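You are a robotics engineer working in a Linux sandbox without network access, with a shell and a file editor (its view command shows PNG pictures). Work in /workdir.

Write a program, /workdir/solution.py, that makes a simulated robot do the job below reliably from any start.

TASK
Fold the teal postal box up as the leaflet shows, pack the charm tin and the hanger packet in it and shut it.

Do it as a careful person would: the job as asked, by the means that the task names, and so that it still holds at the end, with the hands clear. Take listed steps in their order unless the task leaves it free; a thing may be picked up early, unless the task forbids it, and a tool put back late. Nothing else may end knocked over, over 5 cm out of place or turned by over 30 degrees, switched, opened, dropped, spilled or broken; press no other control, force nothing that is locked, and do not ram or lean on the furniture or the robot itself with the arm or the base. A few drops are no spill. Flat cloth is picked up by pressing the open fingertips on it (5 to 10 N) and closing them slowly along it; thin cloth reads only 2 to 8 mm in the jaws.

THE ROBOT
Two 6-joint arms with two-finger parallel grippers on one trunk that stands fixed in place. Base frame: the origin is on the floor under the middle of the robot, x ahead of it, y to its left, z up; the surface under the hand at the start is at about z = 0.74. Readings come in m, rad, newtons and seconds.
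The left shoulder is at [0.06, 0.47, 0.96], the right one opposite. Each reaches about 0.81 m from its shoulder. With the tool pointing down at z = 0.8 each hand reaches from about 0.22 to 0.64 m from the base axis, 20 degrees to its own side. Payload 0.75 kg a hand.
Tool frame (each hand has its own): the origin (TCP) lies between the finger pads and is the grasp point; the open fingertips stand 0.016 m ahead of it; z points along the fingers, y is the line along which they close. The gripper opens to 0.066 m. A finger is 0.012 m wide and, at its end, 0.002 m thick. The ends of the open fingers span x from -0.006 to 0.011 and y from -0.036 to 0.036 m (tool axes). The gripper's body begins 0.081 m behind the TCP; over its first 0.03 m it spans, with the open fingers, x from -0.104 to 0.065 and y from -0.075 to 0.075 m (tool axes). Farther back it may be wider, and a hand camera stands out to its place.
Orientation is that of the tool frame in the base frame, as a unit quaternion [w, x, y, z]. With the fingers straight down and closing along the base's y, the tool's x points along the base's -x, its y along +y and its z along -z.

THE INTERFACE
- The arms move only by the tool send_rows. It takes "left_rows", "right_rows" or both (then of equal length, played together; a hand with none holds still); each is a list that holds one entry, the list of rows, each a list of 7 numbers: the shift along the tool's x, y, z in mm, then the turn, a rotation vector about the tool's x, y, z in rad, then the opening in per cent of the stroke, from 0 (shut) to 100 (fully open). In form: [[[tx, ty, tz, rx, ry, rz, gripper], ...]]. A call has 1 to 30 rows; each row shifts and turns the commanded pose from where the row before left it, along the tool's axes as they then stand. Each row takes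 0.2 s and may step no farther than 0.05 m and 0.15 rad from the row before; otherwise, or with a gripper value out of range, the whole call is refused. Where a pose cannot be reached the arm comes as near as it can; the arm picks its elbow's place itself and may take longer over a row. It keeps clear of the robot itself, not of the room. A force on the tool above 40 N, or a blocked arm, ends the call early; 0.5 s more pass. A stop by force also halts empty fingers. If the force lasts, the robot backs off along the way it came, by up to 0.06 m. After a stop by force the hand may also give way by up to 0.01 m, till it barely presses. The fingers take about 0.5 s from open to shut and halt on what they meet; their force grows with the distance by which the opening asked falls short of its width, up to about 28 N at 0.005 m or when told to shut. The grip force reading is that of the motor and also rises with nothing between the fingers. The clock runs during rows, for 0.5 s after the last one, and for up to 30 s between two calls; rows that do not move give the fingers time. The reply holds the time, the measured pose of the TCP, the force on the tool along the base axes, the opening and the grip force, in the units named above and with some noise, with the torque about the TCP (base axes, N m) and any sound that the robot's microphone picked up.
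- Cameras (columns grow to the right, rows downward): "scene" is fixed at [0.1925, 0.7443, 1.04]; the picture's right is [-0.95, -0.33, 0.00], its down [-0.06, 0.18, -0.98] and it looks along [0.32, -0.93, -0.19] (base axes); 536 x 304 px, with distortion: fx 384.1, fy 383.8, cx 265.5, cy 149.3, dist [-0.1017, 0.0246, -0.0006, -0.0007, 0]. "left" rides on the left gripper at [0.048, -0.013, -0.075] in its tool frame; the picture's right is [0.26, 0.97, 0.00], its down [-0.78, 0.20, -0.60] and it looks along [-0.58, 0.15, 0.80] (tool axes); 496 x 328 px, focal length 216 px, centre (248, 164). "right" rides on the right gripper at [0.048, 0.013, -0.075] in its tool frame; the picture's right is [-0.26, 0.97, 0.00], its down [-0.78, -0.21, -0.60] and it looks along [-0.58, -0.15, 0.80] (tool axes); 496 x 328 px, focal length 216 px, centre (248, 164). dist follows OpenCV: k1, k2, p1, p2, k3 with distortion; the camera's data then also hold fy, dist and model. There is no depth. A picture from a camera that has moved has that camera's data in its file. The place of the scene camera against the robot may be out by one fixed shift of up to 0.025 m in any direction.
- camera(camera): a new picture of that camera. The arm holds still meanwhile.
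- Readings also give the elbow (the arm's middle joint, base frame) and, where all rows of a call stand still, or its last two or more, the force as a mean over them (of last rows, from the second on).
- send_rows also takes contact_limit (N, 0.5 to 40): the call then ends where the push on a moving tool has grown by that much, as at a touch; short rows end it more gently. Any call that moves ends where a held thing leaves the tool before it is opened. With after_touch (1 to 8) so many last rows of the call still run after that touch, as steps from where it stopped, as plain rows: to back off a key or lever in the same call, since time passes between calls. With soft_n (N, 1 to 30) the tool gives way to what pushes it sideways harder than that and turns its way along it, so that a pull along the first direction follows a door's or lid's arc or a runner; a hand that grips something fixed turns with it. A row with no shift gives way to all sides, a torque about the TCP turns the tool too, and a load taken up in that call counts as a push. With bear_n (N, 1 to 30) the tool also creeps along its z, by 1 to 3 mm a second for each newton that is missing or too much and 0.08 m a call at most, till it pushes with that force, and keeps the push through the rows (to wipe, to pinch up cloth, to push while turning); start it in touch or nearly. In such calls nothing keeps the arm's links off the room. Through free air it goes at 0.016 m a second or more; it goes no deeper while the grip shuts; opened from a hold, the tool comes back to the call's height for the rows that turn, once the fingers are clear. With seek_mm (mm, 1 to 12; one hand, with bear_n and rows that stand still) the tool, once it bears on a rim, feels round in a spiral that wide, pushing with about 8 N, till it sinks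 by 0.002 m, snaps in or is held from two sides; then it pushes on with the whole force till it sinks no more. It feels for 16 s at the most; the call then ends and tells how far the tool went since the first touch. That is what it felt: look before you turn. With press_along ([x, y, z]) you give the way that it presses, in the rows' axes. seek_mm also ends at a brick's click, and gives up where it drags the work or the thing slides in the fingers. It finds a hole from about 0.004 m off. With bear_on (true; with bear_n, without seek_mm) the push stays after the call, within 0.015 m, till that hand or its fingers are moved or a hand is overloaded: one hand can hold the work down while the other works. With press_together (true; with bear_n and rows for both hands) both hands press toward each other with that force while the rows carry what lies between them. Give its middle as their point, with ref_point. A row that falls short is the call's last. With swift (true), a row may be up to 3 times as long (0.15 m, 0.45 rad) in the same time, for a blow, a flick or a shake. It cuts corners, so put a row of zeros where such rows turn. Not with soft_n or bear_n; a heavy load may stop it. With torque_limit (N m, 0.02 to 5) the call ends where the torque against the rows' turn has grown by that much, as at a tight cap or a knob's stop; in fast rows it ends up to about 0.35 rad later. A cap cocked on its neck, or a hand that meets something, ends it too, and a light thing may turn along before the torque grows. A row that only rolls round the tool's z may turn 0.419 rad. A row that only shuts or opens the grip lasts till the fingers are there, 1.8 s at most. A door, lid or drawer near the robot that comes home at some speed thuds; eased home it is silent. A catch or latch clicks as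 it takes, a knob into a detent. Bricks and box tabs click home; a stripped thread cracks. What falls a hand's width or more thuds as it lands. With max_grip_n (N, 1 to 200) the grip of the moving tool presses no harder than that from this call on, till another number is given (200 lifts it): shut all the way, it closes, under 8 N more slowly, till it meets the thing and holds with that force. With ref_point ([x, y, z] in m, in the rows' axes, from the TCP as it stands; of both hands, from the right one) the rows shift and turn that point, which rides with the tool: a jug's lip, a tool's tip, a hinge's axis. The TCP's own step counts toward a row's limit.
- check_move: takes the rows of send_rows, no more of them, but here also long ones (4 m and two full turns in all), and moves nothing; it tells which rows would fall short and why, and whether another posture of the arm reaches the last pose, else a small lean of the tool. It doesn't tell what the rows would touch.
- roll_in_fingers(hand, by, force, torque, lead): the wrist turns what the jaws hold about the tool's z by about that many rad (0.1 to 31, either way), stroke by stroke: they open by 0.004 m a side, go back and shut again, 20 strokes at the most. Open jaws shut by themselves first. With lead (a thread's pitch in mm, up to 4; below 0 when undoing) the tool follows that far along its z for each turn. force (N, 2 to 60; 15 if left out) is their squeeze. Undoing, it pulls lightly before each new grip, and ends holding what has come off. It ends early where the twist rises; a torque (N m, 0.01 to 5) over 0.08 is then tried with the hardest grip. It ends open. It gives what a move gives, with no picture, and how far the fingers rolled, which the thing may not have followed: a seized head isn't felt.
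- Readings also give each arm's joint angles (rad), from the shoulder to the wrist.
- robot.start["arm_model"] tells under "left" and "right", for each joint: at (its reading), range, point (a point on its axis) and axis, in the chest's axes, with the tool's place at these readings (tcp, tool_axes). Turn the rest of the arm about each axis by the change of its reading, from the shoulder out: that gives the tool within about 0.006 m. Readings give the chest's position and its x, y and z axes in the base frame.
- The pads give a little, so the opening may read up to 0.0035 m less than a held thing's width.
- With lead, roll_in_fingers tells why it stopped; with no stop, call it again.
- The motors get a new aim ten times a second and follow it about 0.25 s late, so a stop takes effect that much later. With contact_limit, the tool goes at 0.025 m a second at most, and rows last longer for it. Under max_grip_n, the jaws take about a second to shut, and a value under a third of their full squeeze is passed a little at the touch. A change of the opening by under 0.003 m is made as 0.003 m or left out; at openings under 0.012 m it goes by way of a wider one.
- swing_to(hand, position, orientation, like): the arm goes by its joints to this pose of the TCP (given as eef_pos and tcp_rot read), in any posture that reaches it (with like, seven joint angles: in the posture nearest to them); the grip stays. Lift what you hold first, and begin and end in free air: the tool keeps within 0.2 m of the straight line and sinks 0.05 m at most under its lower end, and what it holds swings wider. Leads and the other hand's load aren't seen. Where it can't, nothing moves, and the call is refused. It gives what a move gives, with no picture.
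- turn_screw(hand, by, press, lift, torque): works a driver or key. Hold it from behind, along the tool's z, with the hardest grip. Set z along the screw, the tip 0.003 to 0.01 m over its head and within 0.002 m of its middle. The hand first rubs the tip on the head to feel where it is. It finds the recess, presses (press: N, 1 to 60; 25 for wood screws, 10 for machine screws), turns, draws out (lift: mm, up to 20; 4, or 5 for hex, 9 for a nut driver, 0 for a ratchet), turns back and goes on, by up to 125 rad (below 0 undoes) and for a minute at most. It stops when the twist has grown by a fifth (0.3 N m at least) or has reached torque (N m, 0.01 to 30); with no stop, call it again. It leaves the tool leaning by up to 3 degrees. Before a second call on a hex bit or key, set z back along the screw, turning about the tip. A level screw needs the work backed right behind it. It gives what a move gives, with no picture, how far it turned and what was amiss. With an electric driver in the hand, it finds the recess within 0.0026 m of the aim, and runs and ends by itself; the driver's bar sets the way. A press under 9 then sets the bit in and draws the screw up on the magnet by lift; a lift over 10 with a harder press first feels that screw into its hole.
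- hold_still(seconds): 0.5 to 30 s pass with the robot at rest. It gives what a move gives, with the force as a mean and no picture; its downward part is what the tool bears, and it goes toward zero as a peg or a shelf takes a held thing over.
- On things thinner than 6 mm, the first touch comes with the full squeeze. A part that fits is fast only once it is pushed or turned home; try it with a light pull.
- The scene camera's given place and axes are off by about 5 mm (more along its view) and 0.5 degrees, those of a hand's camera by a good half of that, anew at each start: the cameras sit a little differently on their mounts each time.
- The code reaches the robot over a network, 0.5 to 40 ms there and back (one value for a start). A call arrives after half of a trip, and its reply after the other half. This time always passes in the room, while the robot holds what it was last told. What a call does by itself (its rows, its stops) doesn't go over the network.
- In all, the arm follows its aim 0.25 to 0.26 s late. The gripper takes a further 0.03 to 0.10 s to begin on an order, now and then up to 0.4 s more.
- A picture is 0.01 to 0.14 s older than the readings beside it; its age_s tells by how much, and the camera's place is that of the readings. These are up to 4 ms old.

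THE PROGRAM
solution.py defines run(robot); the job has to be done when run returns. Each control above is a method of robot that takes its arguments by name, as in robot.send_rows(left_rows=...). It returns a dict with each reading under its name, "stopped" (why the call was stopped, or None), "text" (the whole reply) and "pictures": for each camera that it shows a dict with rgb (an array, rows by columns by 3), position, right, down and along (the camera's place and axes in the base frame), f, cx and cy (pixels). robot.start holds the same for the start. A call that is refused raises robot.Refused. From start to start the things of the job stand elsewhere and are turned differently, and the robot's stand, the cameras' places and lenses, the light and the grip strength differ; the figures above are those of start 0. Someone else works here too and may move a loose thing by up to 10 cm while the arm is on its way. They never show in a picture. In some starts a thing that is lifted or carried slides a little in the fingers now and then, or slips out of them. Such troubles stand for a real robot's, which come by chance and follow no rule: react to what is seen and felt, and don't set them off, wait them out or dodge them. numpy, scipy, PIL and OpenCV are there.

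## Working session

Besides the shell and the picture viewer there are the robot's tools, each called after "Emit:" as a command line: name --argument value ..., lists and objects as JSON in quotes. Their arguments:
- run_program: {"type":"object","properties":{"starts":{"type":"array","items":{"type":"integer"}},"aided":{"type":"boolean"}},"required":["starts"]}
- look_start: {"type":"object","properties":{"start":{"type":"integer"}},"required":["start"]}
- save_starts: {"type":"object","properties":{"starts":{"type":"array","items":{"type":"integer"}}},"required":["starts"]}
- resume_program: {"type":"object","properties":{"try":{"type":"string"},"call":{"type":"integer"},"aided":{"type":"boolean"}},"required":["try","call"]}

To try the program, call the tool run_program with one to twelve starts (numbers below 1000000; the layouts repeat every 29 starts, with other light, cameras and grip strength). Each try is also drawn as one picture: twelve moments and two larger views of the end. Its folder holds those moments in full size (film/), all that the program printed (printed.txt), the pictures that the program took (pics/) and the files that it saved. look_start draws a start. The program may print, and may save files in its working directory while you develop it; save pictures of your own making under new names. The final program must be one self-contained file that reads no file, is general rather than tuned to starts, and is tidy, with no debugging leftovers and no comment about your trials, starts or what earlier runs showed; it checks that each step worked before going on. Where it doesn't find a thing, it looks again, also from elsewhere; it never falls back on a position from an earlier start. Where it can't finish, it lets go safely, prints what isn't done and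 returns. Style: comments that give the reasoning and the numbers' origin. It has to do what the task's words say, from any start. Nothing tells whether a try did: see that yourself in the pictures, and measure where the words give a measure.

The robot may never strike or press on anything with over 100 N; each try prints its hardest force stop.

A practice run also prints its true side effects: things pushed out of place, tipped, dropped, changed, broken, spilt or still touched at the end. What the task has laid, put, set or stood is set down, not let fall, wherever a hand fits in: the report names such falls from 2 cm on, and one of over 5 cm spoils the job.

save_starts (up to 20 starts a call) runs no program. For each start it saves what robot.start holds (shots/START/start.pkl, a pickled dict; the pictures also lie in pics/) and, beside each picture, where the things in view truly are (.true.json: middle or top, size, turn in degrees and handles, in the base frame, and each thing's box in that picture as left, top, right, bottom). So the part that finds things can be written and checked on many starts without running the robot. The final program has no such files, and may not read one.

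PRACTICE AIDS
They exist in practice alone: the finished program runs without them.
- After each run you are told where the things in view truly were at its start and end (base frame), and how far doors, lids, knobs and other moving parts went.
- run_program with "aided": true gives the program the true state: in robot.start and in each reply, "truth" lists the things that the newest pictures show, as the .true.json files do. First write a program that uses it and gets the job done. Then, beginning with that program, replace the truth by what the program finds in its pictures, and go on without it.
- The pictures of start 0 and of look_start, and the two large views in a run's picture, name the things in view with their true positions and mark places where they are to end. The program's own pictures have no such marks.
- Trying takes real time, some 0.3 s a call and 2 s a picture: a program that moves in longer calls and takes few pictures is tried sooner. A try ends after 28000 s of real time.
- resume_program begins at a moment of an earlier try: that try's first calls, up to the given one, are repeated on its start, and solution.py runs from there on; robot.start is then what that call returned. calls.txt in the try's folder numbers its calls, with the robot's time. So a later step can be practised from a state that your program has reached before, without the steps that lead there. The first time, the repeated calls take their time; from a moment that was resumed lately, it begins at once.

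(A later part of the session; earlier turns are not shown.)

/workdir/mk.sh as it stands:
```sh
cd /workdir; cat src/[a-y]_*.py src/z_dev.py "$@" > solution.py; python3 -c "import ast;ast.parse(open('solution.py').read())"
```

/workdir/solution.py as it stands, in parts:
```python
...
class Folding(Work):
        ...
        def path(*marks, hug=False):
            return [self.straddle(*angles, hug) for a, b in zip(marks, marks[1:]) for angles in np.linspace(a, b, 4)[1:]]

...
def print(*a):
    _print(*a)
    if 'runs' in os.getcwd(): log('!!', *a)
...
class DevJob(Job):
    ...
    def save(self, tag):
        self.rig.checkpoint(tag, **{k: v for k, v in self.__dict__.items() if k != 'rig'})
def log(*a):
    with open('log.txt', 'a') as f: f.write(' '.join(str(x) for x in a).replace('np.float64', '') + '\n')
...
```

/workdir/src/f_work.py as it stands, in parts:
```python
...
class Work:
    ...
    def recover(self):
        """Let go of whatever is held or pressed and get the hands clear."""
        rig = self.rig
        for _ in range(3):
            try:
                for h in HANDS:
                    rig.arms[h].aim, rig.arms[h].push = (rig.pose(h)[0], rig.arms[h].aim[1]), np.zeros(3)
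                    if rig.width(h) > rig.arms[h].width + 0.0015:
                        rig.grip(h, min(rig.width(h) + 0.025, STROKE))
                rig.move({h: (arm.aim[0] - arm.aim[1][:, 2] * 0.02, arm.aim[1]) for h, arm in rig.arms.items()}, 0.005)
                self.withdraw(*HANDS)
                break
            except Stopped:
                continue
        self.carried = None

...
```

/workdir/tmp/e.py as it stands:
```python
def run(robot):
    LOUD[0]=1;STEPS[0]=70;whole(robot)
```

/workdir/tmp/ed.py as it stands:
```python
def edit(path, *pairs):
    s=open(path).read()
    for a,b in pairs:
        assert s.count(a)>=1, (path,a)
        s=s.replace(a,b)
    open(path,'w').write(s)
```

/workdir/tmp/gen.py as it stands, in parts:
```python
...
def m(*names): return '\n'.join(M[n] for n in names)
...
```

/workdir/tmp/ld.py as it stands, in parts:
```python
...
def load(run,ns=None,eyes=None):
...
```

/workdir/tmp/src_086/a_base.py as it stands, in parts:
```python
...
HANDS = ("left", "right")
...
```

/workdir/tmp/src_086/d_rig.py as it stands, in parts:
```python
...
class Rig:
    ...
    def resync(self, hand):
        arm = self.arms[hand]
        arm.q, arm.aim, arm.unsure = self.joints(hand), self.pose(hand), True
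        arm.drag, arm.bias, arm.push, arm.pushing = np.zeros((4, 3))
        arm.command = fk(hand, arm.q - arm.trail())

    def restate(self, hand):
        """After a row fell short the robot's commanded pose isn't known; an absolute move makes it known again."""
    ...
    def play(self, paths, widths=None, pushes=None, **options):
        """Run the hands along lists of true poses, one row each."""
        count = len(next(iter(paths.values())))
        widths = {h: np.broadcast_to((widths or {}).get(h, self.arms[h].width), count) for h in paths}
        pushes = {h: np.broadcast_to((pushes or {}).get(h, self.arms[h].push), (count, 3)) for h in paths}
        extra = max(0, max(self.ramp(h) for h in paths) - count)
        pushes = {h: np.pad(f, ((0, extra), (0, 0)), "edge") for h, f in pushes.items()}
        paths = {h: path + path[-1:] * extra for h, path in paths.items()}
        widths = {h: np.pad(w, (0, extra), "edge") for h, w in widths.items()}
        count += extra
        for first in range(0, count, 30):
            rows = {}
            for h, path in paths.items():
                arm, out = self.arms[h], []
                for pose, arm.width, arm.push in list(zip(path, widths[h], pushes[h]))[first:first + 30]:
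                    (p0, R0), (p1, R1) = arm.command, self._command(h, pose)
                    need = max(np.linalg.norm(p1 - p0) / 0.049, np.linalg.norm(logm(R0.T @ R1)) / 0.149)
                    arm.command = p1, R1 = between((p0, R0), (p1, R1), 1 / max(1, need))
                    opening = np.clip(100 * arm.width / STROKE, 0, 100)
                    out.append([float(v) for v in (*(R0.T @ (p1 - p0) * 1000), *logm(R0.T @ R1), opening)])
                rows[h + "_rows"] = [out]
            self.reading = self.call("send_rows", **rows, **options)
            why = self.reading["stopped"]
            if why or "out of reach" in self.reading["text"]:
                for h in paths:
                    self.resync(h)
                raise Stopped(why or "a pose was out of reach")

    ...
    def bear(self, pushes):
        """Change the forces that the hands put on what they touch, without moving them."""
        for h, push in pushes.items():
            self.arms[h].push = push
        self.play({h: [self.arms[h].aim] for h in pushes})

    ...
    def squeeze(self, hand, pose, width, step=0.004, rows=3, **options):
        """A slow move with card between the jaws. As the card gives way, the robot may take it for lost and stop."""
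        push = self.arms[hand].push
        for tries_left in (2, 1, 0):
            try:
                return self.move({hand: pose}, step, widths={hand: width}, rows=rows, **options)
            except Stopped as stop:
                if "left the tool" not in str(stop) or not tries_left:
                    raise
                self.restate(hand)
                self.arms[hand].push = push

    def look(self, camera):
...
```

```bash
cd /workdir; cat src/z_dev.py; cat tmp/rs.sh; cat tmp/sl.sh; grep -n "" runs/096_start7/log.txt | sed -n '/a wing #459/,$p' | head -5; grep -n "a wing" runs/096_start7/log.txt
```

```text
import pickle, time
_print = print
def print(*a):
    _print(*a)
    if 'runs' in os.getcwd(): log('!!', *a)
LOUD = [1]; STEPS = [999]
def draw(view, box, scale=2, name=None, gamma=0.8, crop=None):
    im = cv2.resize((255 * (view.rgb[..., ::-1] / 255.) ** gamma).astype('u1'), None, fx=scale, fy=scale, interpolation=cv2.INTER_CUBIC)
    if box is not None:
        fr = box.frames()
        Rs = np.array([f[0] for f in fr.values()])[EDGE_PANEL]; ts = np.array([f[1] for f in fr.values()])[EDGE_PANEL]
        P = ts + np.einsum("nij,nj->ni", Rs, EDGE_POINT)
        vis = cast(fr, view.t, P - view.t)[0] < 1 + 0.006 / np.linalg.norm(P - view.t, axis=1)
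        vis &= (P - view.t) @ view.R[:, 2] > 0.01
        for q in view.project(P[vis]): cv2.circle(im, tuple(np.clip((q + .5) * scale, -1e4, 1e4).astype(int)), 1, (0, 0, 255), -1)
    if name: cv2.imwrite(name, im)
    return im
TRUTH_NAMES = {'right side': 'sideR', 'left side': 'sideL', 'right front ear': 'fearR', 'left front ear': 'fearL', 'right back ear': 'bearR', 'left back ear': 'bearL',
  'front wall': 'front', 'wall top': 'top', 'inner wall': 'inner', 'back wall': 'back', 'lid': 'lid', 'lid flap': 'flap', 'right lid wing': 'wingR', 'left lid wing': 'wingL'}
def truth_box(truth, old=None):
    T = {t['name']: t for t in truth or []}
    b = T.get('teal postal box')
    box = old.copy() if old is not None else Box(0, 0, 0)
    if b:
        box.x[:2] = b['centre'][:2]; box.x[5] = np.radians(b['yaw']); box.tilt = b.get('tilt'); box.z = b['centre'][2]
    box.seen = []
    for k, n in TRUTH_NAMES.items():
        if 'teal postal box ' + k in T: box[n] = T['teal postal box ' + k]['now']; box.seen.append(n)
    return box
import os, copy, sys
np.set_printoptions(precision=1, suppress=True, linewidth=200)
class DevRig(Rig):
    """counts calls, keeps truth, saves checkpoints for resume_program"""
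    def __init__(self, robot):
        self.n = 0; self.truth = robot.start.get('truth'); self.views = []; self.tb = None; self.things = {}
        Rig.__init__(self, robot)
    def call(self, name, **args):
        self.n += 1
        r = Rig.call(self, name, **args)
        self.truth = r.get('truth', self.truth)
        if self.truth: self.tb = truth_box(self.truth, self.tb); self.things.update({t['name']: t for t in self.truth if 'box' not in t['name']})
        if name != 'camera':
            with open('log.pkl', 'ab') as f:
                pickle.dump((self.n, {k: v for k, v in r.items() if k not in ('pictures', 'truth')}, plain(self.arms)), f)
            ex = [l for l in r['text'].split('\n') if not l.startswith(('left_', 'right_', 'chest', 'time_s')) and 'joints allow' not in l and 'stops so far' not in l]
            if ex or r['stopped']: log('  #%d' % self.n, [e[:150] for e in ex])
        return r
    def look(self, camera):
        r = self.call("camera", camera=camera)
        rd = {k: v for k, v in self.reading.items() if k not in ('pictures', 'truth')}
        pickle.dump((camera, r['pictures'][camera], rd, self.eyes.x.copy(), None if self.tb is None else self.tb.x), open('v%04d.pkl' % self.n, 'wb'))
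        v = View(camera, r['pictures'][camera], self.reading); v.n = self.n
        return v
    def followed(self, hand, k):
        if (k % 3 == 2 and LOUD[0] > 1) or LOUD[0] > 2: self.look(hand); A = rz(self.tb.x[5]); log('     k%d #%d e%s push%s w%.0f/%.0f' % (k, self.n, self.error(hand) @ A * 1e3, (self.arms[hand].push @ A).round(), self.width(hand) * 1e3, self.arms[hand].width * 1e3), delta(self))
    def checkpoint(self, tag, **extra):
        d = {k: v for k, v in self.__dict__.items() if k not in ('robot', 'reading', 'views')}
        pickle.dump((plain(d), plain(extra)), open('ck_%s.pkl' % tag, 'wb'))
    def restore(self, path):
        d, extra = pickle.load(open('/workdir/runs/' + path, 'rb'))
        self.__dict__.update(unplain(d))
        for a in self.arms.values():
            for k, v in Arm(a.hand).__dict__.items(): a.__dict__.setdefault(k, v)
        return unplain(extra)
def plain(o):
    if isinstance(o, dict): return {k: plain(v) for k, v in o.items()}
    if isinstance(o, (list, tuple)): return type(o)(plain(v) for v in o)
    if type(o).__name__ in globals() and hasattr(o, '__dict__') and not isinstance(o, type): return {'__cls__': type(o).__name__, 'd': plain(o.__dict__)}
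    return o
def unplain(o):
    if isinstance(o, dict):
        if '__cls__' in o:
            x = object.__new__(globals()[o['__cls__']]); x.__dict__.update(unplain(o['d'])); return x
        return {k: unplain(v) for k, v in o.items()}
    if isinstance(o, (list, tuple)): return type(o)(unplain(v) for v in o)
    return o
class DevJob(Job):
    def note(self, tag, hands=HANDS):
        if not LOUD[0]: return
        g = self.rig
        if LOUD[0] > 1: g.look(hands[0])
        out = '%-7s#%d' % (tag, g.n)
        for h in hands:
            A = rz(self.box.x[5]) * [self.flip, 1, 1]
            out += ' %s %s e%s F%s' % ('F' if h == self.front_hand else 'L', self.local(tip_of(g.pose(h))), g.error(h) @ A * 1e3, ((g.arms[h].pushing - np.linalg.solve(g.give(h), g.error(h))) @ A).round().astype(int))
        log(out, delta(g) if LOUD[0] > 1 else '')
    def chosen(self, score, option):
        log('  chose', option, '%.3f' % score)
    def surveyed(self, views):
        log('surveyed', self.box, '%.2f' % self.box.match, '| true', self.rig.tb, [int(v.edges[1].sum() * 10 // max(1, len(v.edges[1]))) for v in views])
        log('  site', [(round(float(a), 2), round(np.degrees(np.arctan2(n[1], n[0]))), round(float(d), 3)) for a, n, d in self.site.edges + [self.site.leaflet]])
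    def searched(self, thing, score, place, turn):
        t = self.rig.things.get(thing.name)
        if sys._getframe(2).f_code.co_name == 'inspect':
            old = self.__dict__.setdefault('told', {}).get(thing.name)
            if score < 0.6 or old is not None and np.linalg.norm(old - place) < 0.005: return
        self.__dict__.setdefault('told', {})[thing.name] = place
        log('  %s #%d %.2f' % (thing.name, self.rig.n, score), place[:2] * 1e3, '%.0f' % np.degrees(turn), '' if t is None else 'err %s %.0f z%.3f' % ((place[:2] - t['centre'][:2]) * 1e3, t['yaw'] % 180, t['centre'][2]))
    def look_round(self, again=False):
        vs = Job.look_round(self, again)
        with open('looks.pkl', 'ab') as f: pickle.dump(([v.n for v in vs], self.box.x.copy(), None if self.rig.tb is None else self.rig.tb.x.copy()), f)
        if again: log('  second look', self.box, '%.2f' % self.box.match)
        return vs
    def glanced(self, moved, gain):
        if gain > 500: log('  glance #%d' % self.rig.n, (moved.x - self.box.x)[:2] * 1e3, int(gain))
    def inspect(self):
        Job.inspect(self)
        t, b = self.rig.tb, self.box
        if t is not None:
            log('  inspect #%d' % self.rig.n, delta(self.rig), '| m%.2f' % b.match, (b.x[:2] - t.x[:2]) * 1e3, '%.1f' % np.degrees(wrap(b.x[5] - t.x[5])), ' '.join('%s~%.0f' % (n, b[n]) for n in HINGES if abs(b[n] - t[n]) > 4.5))
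        else:
            tb, self.rig.tb = self.rig.tb, b; log('  inspect #%d' % self.rig.n, delta(self.rig), '| m%.2f' % b.match); self.rig.tb = tb
        self.save('%d' % self.rig.n)
    def achieve(self, what, done, step, *a, **k):
        def loud():
            log('==', what, '#%d' % self.rig.n); STEPS[0] -= 1
            if STEPS[0] < 0: raise Unfinished('dev limit')
            step()
        Job.achieve(self, what, done, loud, *a, **k)
    def save(self, tag):
        self.rig.checkpoint(tag, **{k: v for k, v in self.__dict__.items() if k != 'rig'})
def log(*a):
    with open('log.txt', 'a') as f: f.write(' '.join(str(x) for x in a).replace('np.float64', '') + '\n')
def whole(robot, path=None):
    if path: g, j = resume(robot, path)
    else: g = DevRig(robot); j = DevJob(g)
    try:
        if not path: j.survey(); j.settle_on_a_place(); log('middle', j.middle, 'flip', j.flip); j.save('%d' % g.n)
        j.work(); print('DONE')
    except Unfinished as u: print('UNFINISHED', u)
def resume(robot, path):
    g = DevRig(robot); j = DevJob(g); j.__dict__.update(g.restore(path))
    if j.seen is None: j.seen = j.box.copy()
    return g, j
def delta(g):
    """what changed in the truth since it was last printed"""
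    b = g.tb
    if b is None: return ''
    old = getattr(g, 'said', Box(0, 0, 0)); out = ''
    if np.abs(b.x[:2] - old.x[:2]).max() > 0.0015 or abs(np.sin(b.x[5] - old.x[5])) > 0.02: out = '(%.3f %.3f %.0f) ' % (*b.x[:2], np.degrees(b.x[5])); old.x[:6] = b.x[:6]
    for n in HINGES:
        if abs(b[n] - old[n]) > 1.2: out += '%s=%.0f ' % (n, b[n]); old[n] = b[n]
    g.said = old
    return out + ('tilt%s' % b.tilt if getattr(b, 'tilt', 0) else '')
# usage: sh tmp/rs.sh LOUD STEPS RUN_startS CALL
printf 'def run(robot):\n    LOUD[0]=%s;STEPS[0]=%s;whole(robot,"%s/ck_%s.pkl")\n' $1 $2 $3 $4 > /workdir/tmp/e.py; sh /workdir/mk.sh tmp/e.py
# short log: steps, inspections and complaints
for d in /workdir/runs/$1_*; do echo "#### $(basename $d)"; grep -E "^==|inspect|^!!|^  #|surveyed|middle" $d/log.txt | sed 's/sliding the box into reach/slide/;s/folding //;s/  inspect //;s/^== //' | cut -c1-${2:-110} | awk '{ if ($0 ~ /^#/) printf " -> %s", $0; else printf "\n%s", $0 } END {print ""}'; done
124:== folding a wing #443
132:!! folding a wing: a panel doesn't give way
134:== folding a wing #482
142:== folding a wing #537
153:== folding a wing #606
161:!! UNFINISHED folding a wing
```

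```bash
cd /workdir; sed -n 124,161p runs/096_start7/log.txt | cut -c1-200; echo; grep -A12 "a wing #446" runs/096_start0/log.txt | cut -c1-200; ls runs/096_start7 | grep ck_ | tr '\n' ' '
```

```text
== folding a wing #443
== sliding the box into reach #443
  chose (('front', (0, -76, 3.3)), 0, 'left', -1) 0.023
  inspect #459 (0.358 0.057 -180)  | m0.90 [2.6 1. ] 0.2 flap~7
  chose (20, -1) 0.013
  chose (((5.0), 120), 35, 0, -90) 0.007
under  #470 L [101.5 137.4  44.2] e[ 7.5 -3.7 11.7] F[-1  0 -5] 
held   #475 F [  6.5 118.9   3.4] e[ 1.5 -1.1  0.1] F[  0   1 -28] L [100.8 137.9  42.6] e[ 6.8 -3.2 10.1] F[-2  0 -4] 
!! folding a wing: a panel doesn't give way
  inspect #482 (0.354 0.072 179)  | m0.92 [2.6 1.4] 0.6 flap~7
== folding a wing #482
  chose (20, -1) 0.013
  chose (((5.0), 120), 35, 0, -90) 0.007
under  #493 L [101.2 137.1  44.2] e[ 7.2 -4.  11.7] F[-1  0 -5] 
held   #499 F [  4.5 119.4   3.5] e[-0.5 -0.6  0.3] F[  1   3 -29] L [100.3 137.1  42.6] e[ 6.2 -4.  10.1] F[-2  1 -4] 
leaf   #525 F [  3.9 118.4   3.3] e[-1.1 -1.6  0.1] F[  3   5 -31] L [ 43.6 150.   12.2] e[-3.1 -6.4  3.3] F[ -1   3 -12] 
  second look (0.3541 0.0747 179.9) front=89 top=80 inner=99 lid=8 flap=9 sideR=91 fearR=89 bearR=91 sideL=91 fearL=89 bearL=90 wingL=7 0.92
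  inspect #537 (0.351 0.074 180)  | m0.92 [2.8 1. ] -0.0 flap~5
== folding a wing #537
== sliding the box into reach #537
  chose (('front', (0, -76, 3.3)), 0, 'left', -1) 0.023
  inspect #551 (0.358 0.058 179)  | m0.92 [3.4 0.9] 0.6 flap~7
  chose (20, -1) 0.013
  chose (((5.0), 120), 35, 0, -90) 0.007
under  #562 L [101.  138.3  42.2] e[ 7.  -2.8  9.7] F[-2  0 -4] 
held   #568 F [  4.2 118.7   3.3] e[-0.8 -1.3 -0.1] F[  2   4 -30] L [100.  138.2  41.1] e[ 5.9 -2.9  8.5] F[-1  0 -4] 
leaf   #594 F [  4.  118.1   3.3] e[-1.  -1.9 -0.1] F[  3   6 -31] L [ 42.9 151.8  10.8] e[-3.8 -4.4  1.9] F[  0   1 -14] 
  second look (0.3595 0.0627 178.4) front=89 top=80 inner=99 lid=8 flap=8 sideR=91 fearR=89 bearR=91 sideL=91 fearL=89 bearL=91 0.91
  inspect #606 (0.357 0.061 178)  | m0.91 [2.2 1.5] 0.4 flap~6
== folding a wing #606
  chose (20, -1) 0.014
  chose (((5.0), 120), 35, 0, -90) 0.007
under  #617 L [101.5 137.   44.2] e[ 7.5 -4.1 11.6] F[-1  0 -5] 
held   #622 F [  4.3 119.5   3.2] e[-0.7 -0.5 -0.2] F[  1   2 -28] L [100.6 137.2  43. ] e[ 6.5 -3.9 10.4] F[-1  0 -5] 
leaf   #646 F [  4.1 118.7   3.4] e[-0.9 -1.3 -0. ] F[  2   4 -30] L [ 41.9 152.7  11.4] e[-5.  -4.   2.5] F[  2  -1 -17] 
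  second look (0.3576 0.0671 178.3) front=89 top=80 inner=99 lid=8 flap=7 sideR=91 fearR=89 bearR=90 sideL=91 fearL=89 bearL=91 0.89
  inspect #658 (0.355 0.066 178)  | m0.91 [2.2 1. ] 0.3 flap~6
!! UNFINISHED folding a wing

== folding a wing #446
== sliding the box into reach #446
  chose (('front', (0, -76, 3.3)), 0, 'left', -1) 0.023
  inspect #458 (0.360 0.065 -179)  | m0.88 [ 2.9 -4.8] -0.6 
  chose (20, -1) 0.013
  chose (((5.0), 120), 35, 0, -90) 0.005
under  #466 L [ 94.  142.3  32.9] e[-0.   1.1  0.4] F[ 1 -2 -1] 
held   #472 F [  3.9 117.4   3.4] e[-1.1 -2.6 -1.1] F[  3   6 -31] L [ 94.4 141.9  29.9] e[ 0.4  0.8 -2.6] F[-2  2  3] 
leaf   #494 F [  4.2 115.8   3.1] e[-0.8 -4.2 -1.4] F[  4   9 -32] L [ 49.5 157.9   8.1] e[ 2.6  4.  -0.5] F[ 0 -3 -3] 
  inspect #503 (0.356 0.067 -177) wingL=103  | m0.84 [ 3.1 -4.3] -0.6 wingL~108
== folding a wing #503
== sliding the box into reach #503
  chose (('front', (0, -76, 3.3)), 0, 'left', -1) 0.023
ck_118.pkl ck_141.pkl ck_177.pkl ck_191.pkl ck_225.pkl ck_246.pkl ck_261.pkl ck_284.pkl ck_311.pkl ck_336.pkl ck_362.pkl ck_390.pkl ck_443.pkl ck_459.pkl ck_482.pkl ck_49.pkl ck_537.pkl ck_551.pkl ck_606.pkl ck_658.pkl ck_69.pkl ck_94.pkl 
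```

```bash
cd /workdir; ls runs/096_start7 | grep -v "^v0\|ck_" ; ls runs/096_start7/film; grep -n "tin\|packet" runs/096_start7/log.txt | cut -c1-160 | tail; sed -n 460,472p runs/096_start7/calls.txt; cat tmp/rd.py; cat tmp/vv.py
```

```text
calls.txt
film
film.png
log.pkl
log.txt
looks.pkl
pics
printed.txt
solution.py
00_0s.png
01_54s.png
02_111s.png
03_169s.png
04_240s.png
05_346s.png
06_485s.png
07_563s.png
08_670s.png
09_765s.png
10_937s.png
11_1021s.png
3:  charm tin #49 0.83 [547.5 265.5] 0 err [-0.5  0.5] 93 z0.748
4:  hanger packet #49 0.88 [ 378. -243.] 168 err [3. 2.] 167 z0.748
8:== moving the hanger packet aside #49
10:  hanger packet #52 0.70 [ 378.  -241.5] 168 err [3.  3.5] 167 z0.748
14:  hanger packet #64 0.79 [ 533. -240.] 0 err [3. 4.] 0 z0.748
59:== moving the hanger packet aside #225
61:  hanger packet #228 0.85 [ 534.5 -241.5] 0 err [4.5 2.5] 0 z0.748
65:  hanger packet #241 0.86 [ 548.5 -251.5] 0 err [4.5 2.5] 0 z0.748
460 769.5 s send_rows
461 771.8 s send_rows
462 771.8 s camera
463 773.0 s send_rows
464 773.7 s send_rows
465 774.4 s send_rows
466 775.1 s send_rows
467 776.5 s send_rows
468 778.2 s send_rows
469 778.9 s send_rows
470 779.6 s send_rows
471 781.0 s send_rows
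472 781.7 s send_rows
import pickle,sys,glob
sys.path.insert(0,'/workdir')
d=glob.glob('/workdir/runs/%03d_*'%int(sys.argv[1]))[0] if sys.argv[1].isdigit() else '/workdir/runs/'+sys.argv[1];a,b=int(sys.argv[2]),int(sys.argv[3])
f=open(d+'/log.pkl','rb')
while 1:
    try: n,r,arms=pickle.load(f)
    except EOFError: break
    if a<=n<=b:
        if len(sys.argv)>4: h=sys.argv[4];print('%d:w%.1f/%.1f g%.0f'%(n,r[h+'_grip_width']*1e3,arms[h]['d']['width']*1e3,r[h+'_grasp_force']),r.get('heard',''),end=' | ')
        else: print(n,' | '.join('%s %s w%.1f g%.0f'%(h[0],r[h+'_force'],r[h+'_grip_width']*1e3,r[h+'_grasp_force']) for h in ('left','right')),r.get('heard',''))
"""vv.py run n1 n2 ... [-c cols] [-s scale] [-crop x0 y0 x1 y1] [-m] [-g gamma]: montage of saved views (with -m the model drawn)"""
import sys,pickle; sys.path.insert(0,'/workdir')
from solution import *
import glob
a=sys.argv[1:]
def opt(k,n,d):
    if k in a:
        i=a.index(k);v=[float(x) for x in a[i+1:i+1+n]];del a[i:i+1+n];return v if n!=1 else v[0]
    return d
cols=int(opt('-c',1,2));sc=opt('-s',1,1.3);crop=opt('-crop',4,None);m=opt('-m',0,None) is not None;gm=opt('-g',1,0.7)
d=glob.glob('/workdir/runs/%03d_*'%int(a[0]))[0] if a[0].isdigit() else '/workdir/runs/'+a[0]
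ims=[]
for n in a[1:]:
    cam,pic,rd,ex,tb=pickle.load(open(d+'/v%04d.pkl'%int(n),'rb'))[:5]
    v=View(cam,pic,rd);E=Eyes();E.x=ex;E.place(v);b=None
    if m and tb is not None: b=Box(0,0,0);b.x=tb
    im=draw(v,b,sc,gamma=gm)
    if crop: im=im[int(crop[1]*sc):int(crop[3]*sc),int(crop[0]*sc):int(crop[2]*sc)].copy()
    cv2.putText(im,n+cam[0],(3,14),0,0.5,(0,255,255),1);ims.append(im)
H=max(i.shape[0] for i in ims);W=max(i.shape[1] for i in ims)
out=np.zeros((H*((len(ims)+cols-1)//cols),W*min(cols,len(ims)),3),'u1')
for k,i in enumerate(ims): out[k//cols*H:,k%cols*W:][:i.shape[0],:i.shape[1]]=i
cv2.imwrite('/workdir/tmp/m.png',out)
```

```bash
cd /workdir; python3 - <<'E'
import pickle,sys
sys.path.insert(0,'/workdir')
from solution import *
f=open('runs/096_start7/log.pkl','rb')
E=None
while 1:
    try: n,r,arms=pickle.load(f)
    except EOFError: break
    if 460<=n<=471:
        a=arms['right']['d']
        print(n, np.array(r['right_eef_pos'])*1e3, np.round(a['aim'][0]*1e3,1), np.round(r['right_joint angles'],2), r['right_force'])
E
python3 -c "
from PIL import Image
a=Image.open('/workdir/runs/096_start7/film/09_765s.png');b=Image.open('/workdir/runs/096_start7/film/10_937s.png');print(a.size)
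im=Image.new('RGB',(a.width*2,a.height));im.paste(a,(0,0));im.paste(b,(a.width,0));im.save('/workdir/tmp/m.png')"
```

```text
460 [ 419.1 -157.2  874.3] [ 420. -160.  860.] [ 0.3  0.6  0.   1.7  1.1  1.2 -0.6] [2.4, 0.5, 4.7]
461 [ 471.5 -109.5  836.3] [ 469.8 -113.1  820. ] [ 0.4  0.8  0.   1.3  1.1  1.2 -0.5] [-14.9, -6.3, 4.2]
463 [ 470.9 -109.2  812.3] [ 469.8 -113.1  795.3] [ 0.4  0.9  0.   1.3  1.1  1.2 -0.6] [-12.0, -6.6, 5.2]
464 [ 467.  -111.7  804.7] [ 469.8 -113.1  795.3] [ 0.4  0.9  0.   1.3  1.1  1.2 -0.6] [3.2, 1.1, 3.9]
465 [ 467.1 -113.6  800.8] [ 469.8 -113.1  795.3] [ 0.4  0.9  0.   1.3  1.1  1.2 -0.6] [-3.7, -1.6, 4.5]
466 [ 467.1 -113.7  800.6] [ 469.8 -113.1  795.3] [ 0.4  0.9  0.   1.3  1.1  1.2 -0.6] [-4.7, -1.8, 4.0]
467 [ 469.  -113.2  792. ] [ 469.8 -113.1  783.3] [ 0.4  0.9  0.   1.3  1.1  1.2 -0.6] [-13.0, -6.0, 5.5]
468 [462.6 -93.1 790.7] [462.9 -94.3 781.3] [ 0.4  1.   0.   1.3  1.1  1.2 -0.6] [-12.7, -6.5, 6.1]
469 [462.2 -92.8 789.3] [462.9 -94.3 781.3] [ 0.4  1.   0.   1.3  1.2  1.2 -0.6] [2.4, 0.9, 4.5]
470 [462.3 -93.9 788.5] [462.9 -94.3 781.3] [ 0.4  1.   0.   1.3  1.2  1.2 -0.6] [-0.5, -0.3, 4.4]
471 [462.2 -94.1 788.2] [462.9 -94.3 781.3] [ 0.4  1.   0.   1.3  1.2  1.2 -0.6] [0.0, 0.6, 3.4]
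(640, 400)
```

View /workdir/tmp/m.png

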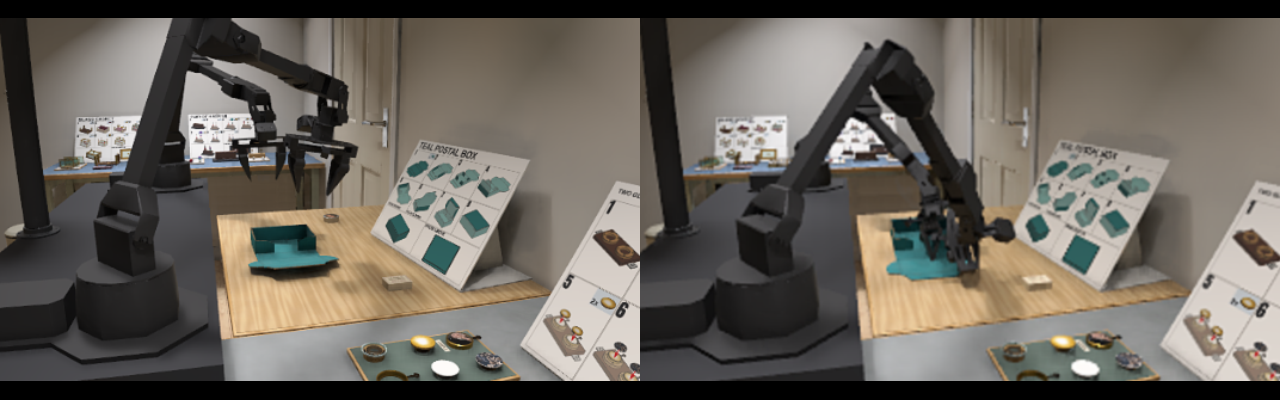

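```bash
cd /workdir; python3 - <<'E'
import pickle,sys
sys.path.insert(0,'/workdir')
from solution import *
f=open('runs/096_start7/log.pkl','rb')
E=None
while 1:
    try: n,r,arms=pickle.load(f)
    except EOFError: break
    if 422<=n<=430 or n in (392,393,445,446):
        a=arms['right']['d']
        print(n, np.array(r['right_eef_pos'])*1e3, np.round(a['aim'][0]*1e3,1), np.round(a['command'][0]*1e3,1), r['right_force'], r['stopped'])
    if n==424: print(r['text'][:300])
E
grep -l "left the tool\|stopped in row" runs/09*/log.txt
```

```text
392 [ 364.3 -164.3  854.3] [ 369.1 -160.   860. ] [ 364.9 -162.5  867.2] [10.1, 6.1, -5.1] None
393 [363.6 -54.9 817.3] [369.1 -51.  820. ] [366.2 -50.2 822.9] [-7.2, -8.3, 3.6] None
422 [362.2 -56.5 753.8] [369.1 -51.  756.7] [354.1 -64.8 742.6] [3.0, 3.7, 13.4] None
423 [362.  -56.4 753.9] [369.1 -51.  756.7] [354.1 -64.8 742.6] [3.4, 4.0, 12.1] None
424 [361.8 -56.1 753.7] [369.1 -51.  756.7] [354.1 -64.8 742.6] [-2.5, -2.4, 3.4] stopped in row 1 (left hand): the held thing left the tool; the commanded pose is now the measured one
time_s: 716.4
left_eef_pos: [0.3693, 0.0378, 0.7727]
left_tcp_rot: [0.001, -0.012, 0.996, -0.093]
left_force: [3.3, -4.3, -0.2]
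left_torque: [0.19, 0.12, -0.08]
left_grip_width: 0.0216
left_grasp_force: 0.7
left_joint angles: [0.908, 0.768, 0.0, 1.388, 0.148, 0.843, 0.84]
left_elbow: [0.215, 0.272, 
425 [361.8 -56.  753.8] [369.1 -51.  756.7] [354.1 -64.8 742.6] [-2.4, -2.1, 1.7] None
426 [361.8 -55.8 754. ] [369.1 -51.  756.7] [354.1 -64.8 742.6] [0.7, 0.2, -0.6] None
427 [361.8 -55.8 754. ] [369.1 -51.  756.7] [354.1 -64.8 742.6] [0.2, 0.2, 0.6] None
428 [361.4 -55.6 754.2] [369.1 -51.  756.7] [354.1 -64.8 742.6] [0.1, 1.1, -0.9] None
429 [ 370.7 -156.7  870.9] [ 369.1 -160.   860. ] [ 364.9 -162.5  867.2] [9.9, 7.1, -5.6] None
430 [ 370.  -157.3  871. ] [ 369.1 -160.   860. ] [ 364.9 -162.5  867.2] [10.1, 6.4, -5.9] None
445 [ 362.8 -216.8  921.1] [ 360. -214.  910.] [ 359.2 -219.3  918.6] [9.7, 8.6, -1.1] None
runs/091_start16/log.txt
runs/096_start16/log.txt
runs/096_start22/log.txt
runs/096_start7/log.txt
```

```bash
cd /workdir; python3 - <<'E'
import sys; sys.path.insert(0,'tmp')
from ed import edit
edit('src/d_rig.py',
("""                for h in paths:
                    self.resync(h)
""","""                for h in HANDS if why else paths:
                    self.resync(h)
"""),
("""        push = self.arms[hand].push
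        for tries_left""","""        pushes = {h: arm.push for h, arm in self.arms.items()}
        for tries_left"""),
("""                self.restate(hand)
                self.arms[hand].push = push
""","""                for h in HANDS:
                    self.restate(h)
                self.bear(pushes)
"""))
E
sed -n '/== folding the lid shut #905/,/#1066/p' runs/096_start16/log.txt | cut -c1-190; echo; sed -n '/== folding the lid shut #721/,$p' runs/096_start0/log.txt | cut -c1-190
```

```text
== folding the lid shut #905
  chose -1 0.026
  chose (45, -1) 0.012
nest   #914 L [ -2.1 207.   50.7] e[-2.2 -2.9  4.3] F[ 3 -2 -7] F [ -0.1 -51.7  36.8] e[-0.1  2.8  1.8] F[  0   2 -18] 
half   #932 L [-2.   6.4 77.3] e[-2.1 -1.9  3.2] F[ 2 -6 -8] F [ -0.6 -51.7  36.6] e[-0.6  2.8  1.6] F[  0   3 -19] 
over   #935 L [-3.8  5.3 76.8] e[-3.9 -3.   2.7] F[ 2 -4 -7] F [ -0.6 -76.8  54.2] e[-0.6  0.4 -0.8] F[-1 -1  2] 
tuck   #936 F [ -0.7 -64.9  47. ] e[-0.7  0.5 -0.2] F[0 1 0] L [-3.4  5.  77.4] e[-3.5 -3.2  3.3] F[ 2 -3 -5] 
tuck   #937 F [ -0.3 -50.4  38.6] e[-0.3  2.1 -0.8] F[-2  1  4] L [-3.3  4.3 78.3] e[-3.4 -3.9  4.2] F[ 1 -4 -5] 
tuck   #938 F [ -1.3 -45.8  19.6] e[-1.3  5.4  0.5] F[-3 -2  4] L [-3.7  0.  69.6] e[-3.8 -2.8  4.6] F[ 3 -7 -7] 
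in     #945 F [ -2.2 -50.2  12.6] e[-2.2  1.  -6.6] F[-6 -4 14] L [-3.3 -3.8 62.8] e[-3.4 -3.3  6.7] F[  4  -9 -24] 
off    #946 F [ -0.4 -76.1  35.8] e[ -0.4  -4.4 -11.7] F[-9 -8 20] L [-4.5 -8.6 61.4] e[-4.6 -6.8  9.8] F[  3  -4 -12] 
down   #952 L [-3.3 -5.6 44.4] e[-3.3 -2.8  2.3] F[  1   0 -18] F [ -4.5 -72.3  40.6] e[-4.5 -0.6 -6.9] F[-2 -4 10] 
  second look (0.3965 -0.0821 361.2) front=89 top=80 inner=99 back=70 lid=28 flap=72 sideR=91 fearR=89 bearR=87 wingR=100 sideL=91 fearL=89 bearL=89 wingL=104 0.77
  inspect #963 (0.390 -0.080 1) top=87 inner=92 back=52 lid=52 flap=26  | m0.75 [ 5.9 -1.8] 0.1 top~80 inner~99 back~62 lid~36 flap~53
== folding the lid shut #963
  chose -1 0.025
  chose (45, -1) 0.012
nest   #973 L [ -3.9 135.4  95. ] e[-4.1 -2.5  2.4] F[ 4 -3 -4] F [  1.2 -53.5  37.3] e[1.2 1.  2.3] F[  0   4 -20] 
half   #991 L [-3.1  4.8 77.1] e[-3.2 -3.4  2.9] F[ 1 -3 -6] F [  1.3 -53.2  37.4] e[1.3 1.3 2.4] F[  0   4 -20] 
over   #995 L [-4.3  4.1 75.2] e[-4.4 -4.1  1. ] F[ 0  0 -3] F [  0.6 -77.6  54.8] e[ 0.6 -0.4 -0.1] F[-1  0  0] 
tuck   #996 F [  1.  -66.7  47. ] e[ 1.  -1.3 -0.2] F[0 2 0] L [-3.5  4.9 75.6] e[-3.6 -3.4  1.4] F[ 0  0 -2] 
tuck   #997 F [  5.8 -60.2  37.8] e[ 5.8 -7.7 -1.7] F[-2  7  1] L [ 2.   6.8 77.6] e[ 1.8 -1.5  3.4] F[-1 -2 -3] 
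tuck   #998 F [ 11.1 -54.4  32.4] e[11.1 -3.3 13.3] F[  5  15 -20] L [ 6.9  6.1 74.1] e[6.8 3.3 9. ] F[  4 -14 -13] 
  #1002 ['stopped in row 2 (left hand): the force on the tool passed its limit at 40 N (the readings are from after the stop); the commanded pose is now the mea']
!! folding the lid shut: stopped in row 2 (left hand): the force on the tool passed its limit at 40 N (the readings are from after the stop); the commanded pose is now the measured one
  second look (0.4090 -0.0729 361.7) front=89 top=80 inner=99 back=53 lid=52 flap=35 sideR=91 fearR=89 bearR=87 wingR=100 sideL=91 fearL=89 bearL=89 wingL=102 0.76
  inspect #1012 (0.403 -0.073 2) top=90 inner=88 flap=35  | m0.70 [ 5.6 -0.4] -0.5 top~80 inner~99
== folding the lid shut #1012
  chose -1 0.025
  chose (45, -1) 0.014
nest   #1023 L [ -2.1 136.   86. ] e[-2.2  1.3 -2.2] F[ 2 -2  0] F [ -0.3 -64.2  26.8] e[-0.3 -9.7 -8.2] F[ -1   7 -13] 
half   #1041 L [ 0.   7.3 75.9] e[-0.1 -1.   1.7] F[ 0 -2 -4] F [ -1.9 -64.4  25.2] e[-1.9 -9.9 -9.8] F[ -1   7 -11] 
over   #1045 L [-0.7  7.2 72.4] e[-0.8 -1.1 -1.8] F[-2  2  0] F [  9.5 -83.6  65.5] e[ 9.5 -6.3 10.6] F[  5  10 -17] 
tuck   #1046 F [  9.2 -69.6  58.8] e[ 9.2 -4.2 11.6] F[  5  11 -17] L [-1.   7.2 72.2] e[-1.1 -1.1 -1.9] F[-2  2  1] 
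tuck   #1047 F [ 14.6 -65.   51.6] e[ 14.6 -12.5  12.2] F[  6  19 -21] L [ 1.   8.2 72.8] e[ 0.9 -0.1 -1.4] F[-2 -1  0] 
tuck   #1048 F [ 18.7 -62.2  33.6] e[ 18.7 -11.1  14.4] F[  3  18 -20] L [ 4.6  4.3 66.6] e[4.5 1.5 1.5] F[-1 -3 -3] 
in     #1051 F [ 21.9 -66.   32.5] e[ 21.9 -14.9  13.4] F[  1  18 -18] L [ 6.2  7.5 51.8] e[ 6.1  8.  -4.4] F[ 1 -6 -5] 
off    #1052 F [ 16.  -81.6  61.2] e[16.  -9.9 13.7] F[  4  13 -19] L [-1.3  1.1 45.5] e[-1.4  2.8 -6.1] F[ 0 -2 -3] 
down   #1055 L [ 0.2 -2.7 44.6] e[0.2 0.1 2.4] F[ 2 -3 -7] F [ 15.5 -81.8  61.3] e[ 15.5 -10.1  13.8] F[  4  13 -20] 
  second look (0.4134 -0.0703 363.1) front=89 top=80 inner=99 back=55 lid=47 flap=25 sideR=91 fearR=89 bearR=87 wingR=100 sideL=91 fearL=89 bearL=89 wingL=102 0.84
  inspect #1066 (0.407 -0.071 3) flap=9  | m0.77 [ 5.9 -0.6] 0.1 top~80 inner~99 flap~20

== folding the lid shut #721
  chose -1 0.025
  chose (45, -1) 0.013
  glance #724 [26.3 30. ] 927
nest   #729 F [  1.5 -53.3  38.3] e[1.5 1.2 3.3] F[  1   5 -22] L [  2.  209.6  45.7] e[2.  0.4 0.3] F[-1  1  1] 
half   #747 F [  1.8 -54.1  38. ] e[1.8 0.4 3. ] F[  1   6 -22] L [ 0.7  9.3 72.2] e[ 0.7  0.8 -1.7] F[-1 -1 -2] 
over   #750 F [  0.5 -77.8  54.4] e[ 0.5 -0.5 -0.6] F[-1  0  1] L [ 1.4  9.1 71.8] e[ 1.4  0.6 -2.1] F[-2  1 -1] 
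tuck   #751 F [  1.3 -68.4  47.3] e[ 1.3 -3.1  0.1] F[ 1  4 -3] L [ 0.8  7.4 73.8] e[ 0.8 -1.1 -0.1] F[-2  2  0] 
tuck   #752 F [  1.8 -53.6  40.1] e[ 1.8 -1.1  0.7] F[ 0  5 -1] L [ 1.3  6.8 74.2] e[ 1.3 -1.7  0.2] F[-3  2  1] 
tuck   #753 F [  2.6 -51.5  21. ] e[ 2.6 -0.4  1.8] F[ 0  5 -2] L [ 3.   2.3 66. ] e[ 3.  -0.7  1.1] F[-3  1 -1] 
in     #757 F [  1.4 -52.1  18. ] e[ 1.4 -1.  -1.1] F[-2  3  3] L [ 2.7  1.6 55.9] e[ 2.7  2.  -0.1] F[ 0 -3 -8] 
off    #758 F [  1.  -72.6  45.5] e[ 1.  -0.8 -2. ] F[-3 -2  5] L [ 1.5  0.1 48.3] e[ 1.5  1.7 -3.1] F[-2  0 -3] 
down   #761 F [  0.5 -72.9  45.6] e[ 0.5 -1.2 -1.9] F[-2 -1  4] L [ 1.1 -0.7 39.7] e[ 1.1  2.  -2.3] F[ 0  0 -3] 
  inspect #769 (0.381 0.080 -179) top=90 inner=90 back=87 lid=96 flap=83 bearR=89  | m0.87 [ 2.2 -3.6] 0.3 top~80 inner~99 lid~90 wingL~108
!! DONE
```

```bash
cd /workdir; sed -n '/== folding the lid #49/,/inspect #340/p' runs/096_start16/log.txt | cut -c1-190 | tail -60; echo; sed -n '/== folding a side #146/,/inspect #183/p' runs/096_start0/log.txt | cut -c1-190
```

```text
loaded #137 L [ -2.5 197.2   2.8] e[-2.4 -3.9  0.4] F[  1 -10  -8] 
lifted #139 L [ -7.8 162.4  97.4] e[ -5.3 -13.7   3.7] F[-1 -3 -2] 
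  inspect #147 (0.338 -0.009 0) lid=8  | m0.93 [ 5.8 -1.5] 0.5 
== folding a side #147
  chose (30, 1) 0.012
  chose ((10, 30), 35, 0, -90) 0.018
rocked #159 L [ -0.  140.6   4.5] e[-0.   0.6  0.3] F[  1  -1 -16] F [ 98.5 -15.8  18.3] e[ 1.6 -0.8 -0.3] F[-1 -1  1] 
under  #161 F [ 82.4 -17.6  18.3] e[ 2.4 -2.5 -0.3] F[0 1 0] 
let go #164 F [ 78.1 -14.1  19.3] e[-1.9  0.9  0.7] F[ 1  1 -1] 
down   #167 L [10.8 29.4  4. ] e[ 0.8 -0.6  2.2] F[ 1 -2 -3] F [ 77.9 -13.9  20.1] e[-2.1  1.1  1.5] F[ 2  2 -2] 
held   #168 L [11.7 28.6  3.8] e[ 1.7 -1.4  2. ] F[ -1   1 -20] F [ 77.9 -13.9  20.4] e[-2.1  1.1  1.8] F[ 2  2 -3] 
loaded #169 F [64.  -5.8 19.6] e[-15.9   9.3   1.1] F[ 1  2 -2] 
lifted #170 F [53.   4.3 26.7] e[-21.1  10.1  -5. ] F[-1 -2  2] 
!! folding a side: the finger has slipped off the card's edge
  inspect #176 (0.325 0.008 -2) lid=9  | m0.87 [ 6.3 -2. ] 0.2 
== folding a side #176
== sliding the box into reach #176
  inspect #199 (0.344 0.001 0)  | m0.94 [ 5.4 -0.8] -0.5 
  chose (30, 1) 0.008
  chose ((10, 30), 35, 0, -90) 0.017
rocked #212 L [  0.3 139.    4.6] e[ 0.3 -1.   0.4] F[ -1   1 -13] F [ 98.2 -13.8  20.1] e[1.3 1.3 1.5] F[-2 -2  0] 
under  #214 F [ 82.7 -17.2  18.1] e[ 2.7 -2.1 -0.4] F[-1  0  0] 
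let go #217 F [ 78.6 -14.4  18.7] e[-1.3  0.6  0.2] F[1 0 0] 
down   #220 L [10.5 29.   4.1] e[ 0.5 -1.   2.3] F[ 1 -1 -3] F [ 78.6 -14.2  19.8] e[-1.4  0.9  1.2] F[ 1  1 -1] 
held   #221 L [10.9 28.3  3.7] e[ 0.9 -1.7  1.9] F[ -1   1 -21] F [ 78.6 -14.1  20.2] e[-1.3  1.   1.6] F[ 1  1 -2] 
loaded #222 F [60.8 -2.7 21.6] e[-19.1  12.3   3.1] F[ 1  1 -3] 
lifted #223 F [52.3  7.7 26.4] e[-21.8  10.4  -5.3] F[-1 -3  3] 
!! folding a side: the finger has slipped off the card's edge
  inspect #229 (0.331 0.018 -2)  | m0.91 [ 6.5 -2. ] -0.2 
== folding a side #229
== sliding the box into reach #229
  inspect #253 (0.343 0.002 0)  | m0.93 [ 6.1 -1.6] -0.4 
  chose (30, 1) 0.008
  chose ((10, 30), 35, 0, -90) 0.017
rocked #264 L [  0.8 139.3   4.6] e[ 0.8 -0.7  0.3] F[ -1   1 -13] F [ 97.2 -13.9  18.6] e[ 0.3  1.2 -0. ] F[-1 -2  1] 
under  #266 F [ 82.4 -17.4  16.8] e[ 2.4 -2.3 -1.8] F[-1 -1  1] 
let go #269 F [ 78.4 -14.1  18.4] e[-1.5  1.  -0.2] F[0 0 0] 
down   #272 L [11.1 29.1  4.4] e[ 1.1 -0.9  2.6] F[ 1 -1 -3] F [ 78.4 -14.1  19.3] e[-1.5  1.   0.7] F[ 1  1 -1] 
held   #273 L [12.1 28.   4. ] e[ 2.1 -2.   2.2] F[ -2   2 -19] F [ 78.2 -13.8  19.5] e[-1.8  1.3  0.9] F[ 1  1 -1] 
loaded #274 F [61.9 -1.9 21. ] e[-18.1  13.2   2.4] F[-1 -1 -1] 
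lifted #275 F [51.4  9.  27. ] e[-22.7  10.9  -4.8] F[ 0 -2  2] 
!! folding a side: the finger has slipped off the card's edge
  inspect #281 (0.330 0.019 -2)  | m0.90 [ 6.7 -1.4] 0.2 
== folding a side #281
== sliding the box into reach #281
  inspect #304 (0.344 0.000 -1)  | m0.93 [ 5.9 -1.8] 0.3 
  chose (30, 1) 0.009
  chose ((10, 30), 35, 0, -90) 0.017
rocked #317 L [  0.6 140.3   4.4] e[0.6 0.3 0.2] F[  0   0 -14] F [ 97.6 -13.7  18.6] e[ 0.6  1.3 -0.1] F[-2 -3  2] 
under  #319 F [ 82.  -16.4  17.8] e[ 2.  -1.3 -0.8] F[-1 -1  1] 
let go #322 F [ 77.9 -13.5  19. ] e[-2.1  1.6  0.3] F[1 0 0] 
down   #325 L [11.8 26.7  7.7] e[ 1.8 -3.3  5.9] F[ 1 -1 -5] F [ 79.4 -15.2  19.3] e[-0.5 -0.1  0.7] F[ 1  1 -1] 
held   #326 L [12.4 27.6  4. ] e[ 2.4 -2.4  2.2] F[ -2   4 -18] F [ 78.1 -14.1  19.2] e[-1.9  0.9  0.6] F[ 1  1 -1] 
loaded #327 F [ 77.1 -14.2  19.2] e[-2.9  0.8  0.6] F[-4  2 -2] 
lifted #328 F [ 69.4 -14.3  28.1] e[-4.7 -0.1 -3.7] F[-5  1  0] 
short  #329 F [ 28.6 -17.2  32.9] e[ 9.6 -2.1  8.4] F[ -2   5 -12] 
short  #330 F [ 27.3 -17.5  31.7] e[ 8.4 -2.5  7.2] F[ -3   5 -14] 
short  #331 F [ 26.2 -17.5  30.4] e[ 7.3 -2.5  5.9] F[ -5   5 -15] 
over   #333 F [ 25.1 -18.   28.9] e[ 6.1 -2.9  4.4] F[ -6   5 -17] 
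  inspect #340 (0.339 0.004 0) sideR=94 fearR=-38 bearR=-41 bearL=1  | m0.84 [ 6.7 -1.5] 0.3 

== folding a side #146
  chose (30, 1) 0.010
  chose ((10, 30), 35, 0, -90) 0.013
rocked #160 F [ 97.4 -15.6  21.7] e[ 0.4 -0.5  3.1] F[ 2  3 -4] L [  1.3 140.9   3.6] e[1.3 0.9 0.3] F[  0  -1 -15] 
under  #162 F [ 81.  -14.8  19.7] e[1.1 0.2 1.1] F[0 0 0] 
let go #165 F [ 81.3 -13.8  21.9] e[1.3 1.2 3.2] F[ 0  0 -2] 
down   #168 F [ 82.4 -15.   22.3] e[2.5 0.  3.7] F[ 0  1 -3] L [13.4 27.6  7.1] e[ 3.4 -2.4  5.3] F[ 0  0 -4] 
held   #169 F [ 82.2 -14.5  22.6] e[2.3 0.5 4. ] F[ 0  1 -3] L [13.3 29.   3.2] e[ 3.3 -1.   1.4] F[ -3   4 -18] 
loaded #170 F [ 81.9 -14.6  23.1] e[1.9 0.4 4.4] F[-5  2 -4] 
lifted #171 F [ 72.6 -14.7  32.5] e[-1.5 -0.1  0.8] F[-5  2 -3] 
short  #172 F [ 30.  -17.5  33.6] e[11.1 -2.5  9.2] F[ -2   5 -12] 
short  #173 F [ 28.4 -17.6  31.5] e[ 9.5 -2.6  7.1] F[ -4   4 -13] 
short  #174 F [ 27.2 -17.8  30.4] e[ 8.3 -2.8  6. ] F[ -6   4 -15] 
over   #176 F [ 25.8 -18.2  28.2] e[ 6.8 -3.2  3.7] F[ -7   3 -16] 
  inspect #183 (0.343 0.008 179) sideR=1 bearR=1 sideL=95 fearL=-38 bearL=-42  | m0.86 [ 1.5 -3.3] -0.6 bearL~-28
```

```bash
cd /workdir; sh tmp/rs.sh 2 1 096_start16 147
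```

```text
(no output)
```

Emit:
resume_program --try "096_start16" --call 147 --aided true

```text
start 16: the program ran to its end; ended at 258 s after 37 calls; force stops 0; side effects: none; picture: runs/097_start16/film.png
truly, at the start (base frame, m): teal postal box middle [0.429, -0.033, 0.741], turned -19.0 degrees; charm tin middle [0.423, 0.239, 0.748], turned 85.0 degrees; teal postal box inside top [0.429, -0.032, 0.743], turned -19.0 degrees; hanger packet middle [0.356, -0.368, 0.748], turned 169.0 degrees; teal postal box left back ear middle [0.362, 0.067, 0.741], turned to 0.0 degrees (shut 90.0, open 0.0); teal postal box left lid wing middle [0.395, 0.131, 0.741], turned to 0.0 degrees (shut 90.0, open 0.0); teal postal box left side middle [0.338, -0.002, 0.741], turned to 0.0 degrees (shut 90.0, open 0.0); teal postal box back wall middle [0.453, 0.037, 0.741], turned to -0.0 degrees (shut 90.0, open 0.0); teal postal box lid middle [0.475, 0.101, 0.741], turned to -0.0 degrees (shut 90.0, open 0.0); teal postal box lid flap middle [0.496, 0.162, 0.741], turned to 0.0 degrees (shut 90.0, open 0.0); teal postal box left front ear middle [0.314, -0.073, 0.741], turned to -0.0 degrees (shut 90.0, open 0.0); teal postal box inner wall middle [0.39, -0.146, 0.741], turned to 0.0 degrees (shut 90.0, open 0.0); teal postal box wall top middle [0.397, -0.125, 0.741], turned to -0.0 degrees (shut 90.0, open 0.0); teal postal box front wall middle [0.405, -0.103, 0.741], turned to -0.0 degrees (shut 90.0, open 0.0); teal postal box right lid wing middle [0.557, 0.076, 0.741], turned to 0.0 degrees (shut 90.0, open 0.0); teal postal box right back ear middle [0.543, 0.005, 0.741], turned to 0.0 degrees (shut 90.0, open 0.0)
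truly, at the end (base frame, m): teal postal box middle [0.325, 0.008, 0.742], turned -1.0 degrees; charm tin middle [0.514, 0.243, 0.748], turned 85.0 degrees; teal postal box inside top [0.325, 0.01, 0.743], turned -1.0 degrees; hanger packet middle [0.356, -0.368, 0.748], turned 169.0 degrees; teal postal box lid flap middle [0.329, 0.213, 0.759], turned to 0.9 degrees (shut 90.0, open 0.0); teal postal box lid middle [0.328, 0.15, 0.749], turned to 8.7 degrees (shut 90.0, open 0.0); teal postal box left lid wing middle [0.242, 0.154, 0.749], turned to 0.1 degrees (shut 90.0, open 0.0); teal postal box inner wall middle [0.322, -0.111, 0.742], turned to 0.0 degrees (shut 90.0, open 0.0); teal postal box wall top middle [0.323, -0.088, 0.742], turned to -0.0 degrees (shut 90.0, open 0.0); teal postal box front wall middle [0.323, -0.065, 0.742], turned to 0.1 degrees (shut 90.0, open 0.0); teal postal box right front ear middle [0.419, -0.069, 0.742], turned to 0.1 degrees (shut 90.0, open 0.0); teal postal box back wall middle [0.326, 0.082, 0.741], turned to -0.0 degrees (shut 90.0, open 0.0); teal postal box left back ear middle [0.23, 0.084, 0.742], turned to 0.1 degrees (shut 90.0, open 0.0); teal postal box right lid wing middle [0.414, 0.151, 0.749], turned to 0.0 degrees (shut 90.0, open 0.0); teal postal box right side middle [0.421, 0.006, 0.742], turned to 0.0 degrees (shut 90.0, open 0.0); teal postal box left front ear middle [0.227, -0.064, 0.742], turned to 0.0 degrees (shut 90.0, open 0.0)
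truly, parts that move: teal postal box left back ear turns from 90 (shut) to 0 (open) degrees: 0 at the start, 0 to 0.1 on the way, 0.1 at the end; teal postal box left lid wing turns from 90 (shut) to 0 (open) degrees: 0 at the start, 0 to 0.1 on the way, 0.1 at the end; teal postal box left side turns from 90 (shut) to 0 (open) degrees: 0 at the start, 0 to 0 on the way, 0 at the end; teal postal box back wall turns from 90 (shut) to 0 (open) degrees: -0 at the start, -0.7 to 7 on the way, -0 at the end; teal postal box lid turns from 90 (shut) to 0 (open) degrees: -0 at the start, -0 to 30.1 on the way, 8.7 at the end; teal postal box lid flap turns from 90 (shut) to 0 (open) degrees: 0 at the start, 0 to 4.1 on the way, 0.9 at the end; teal postal box left front ear turns from 90 (shut) to 0 (open) degrees: -0 at the start, -0 to -0 on the way, 0 at the end; teal postal box inner wall turns from 90 (shut) to 0 (open) degrees: 0 at the start, 0 to 0.1 on the way, 0 at the end
folding a side: the finger has slipped off the card's edge
UNFINISHED dev limit
```

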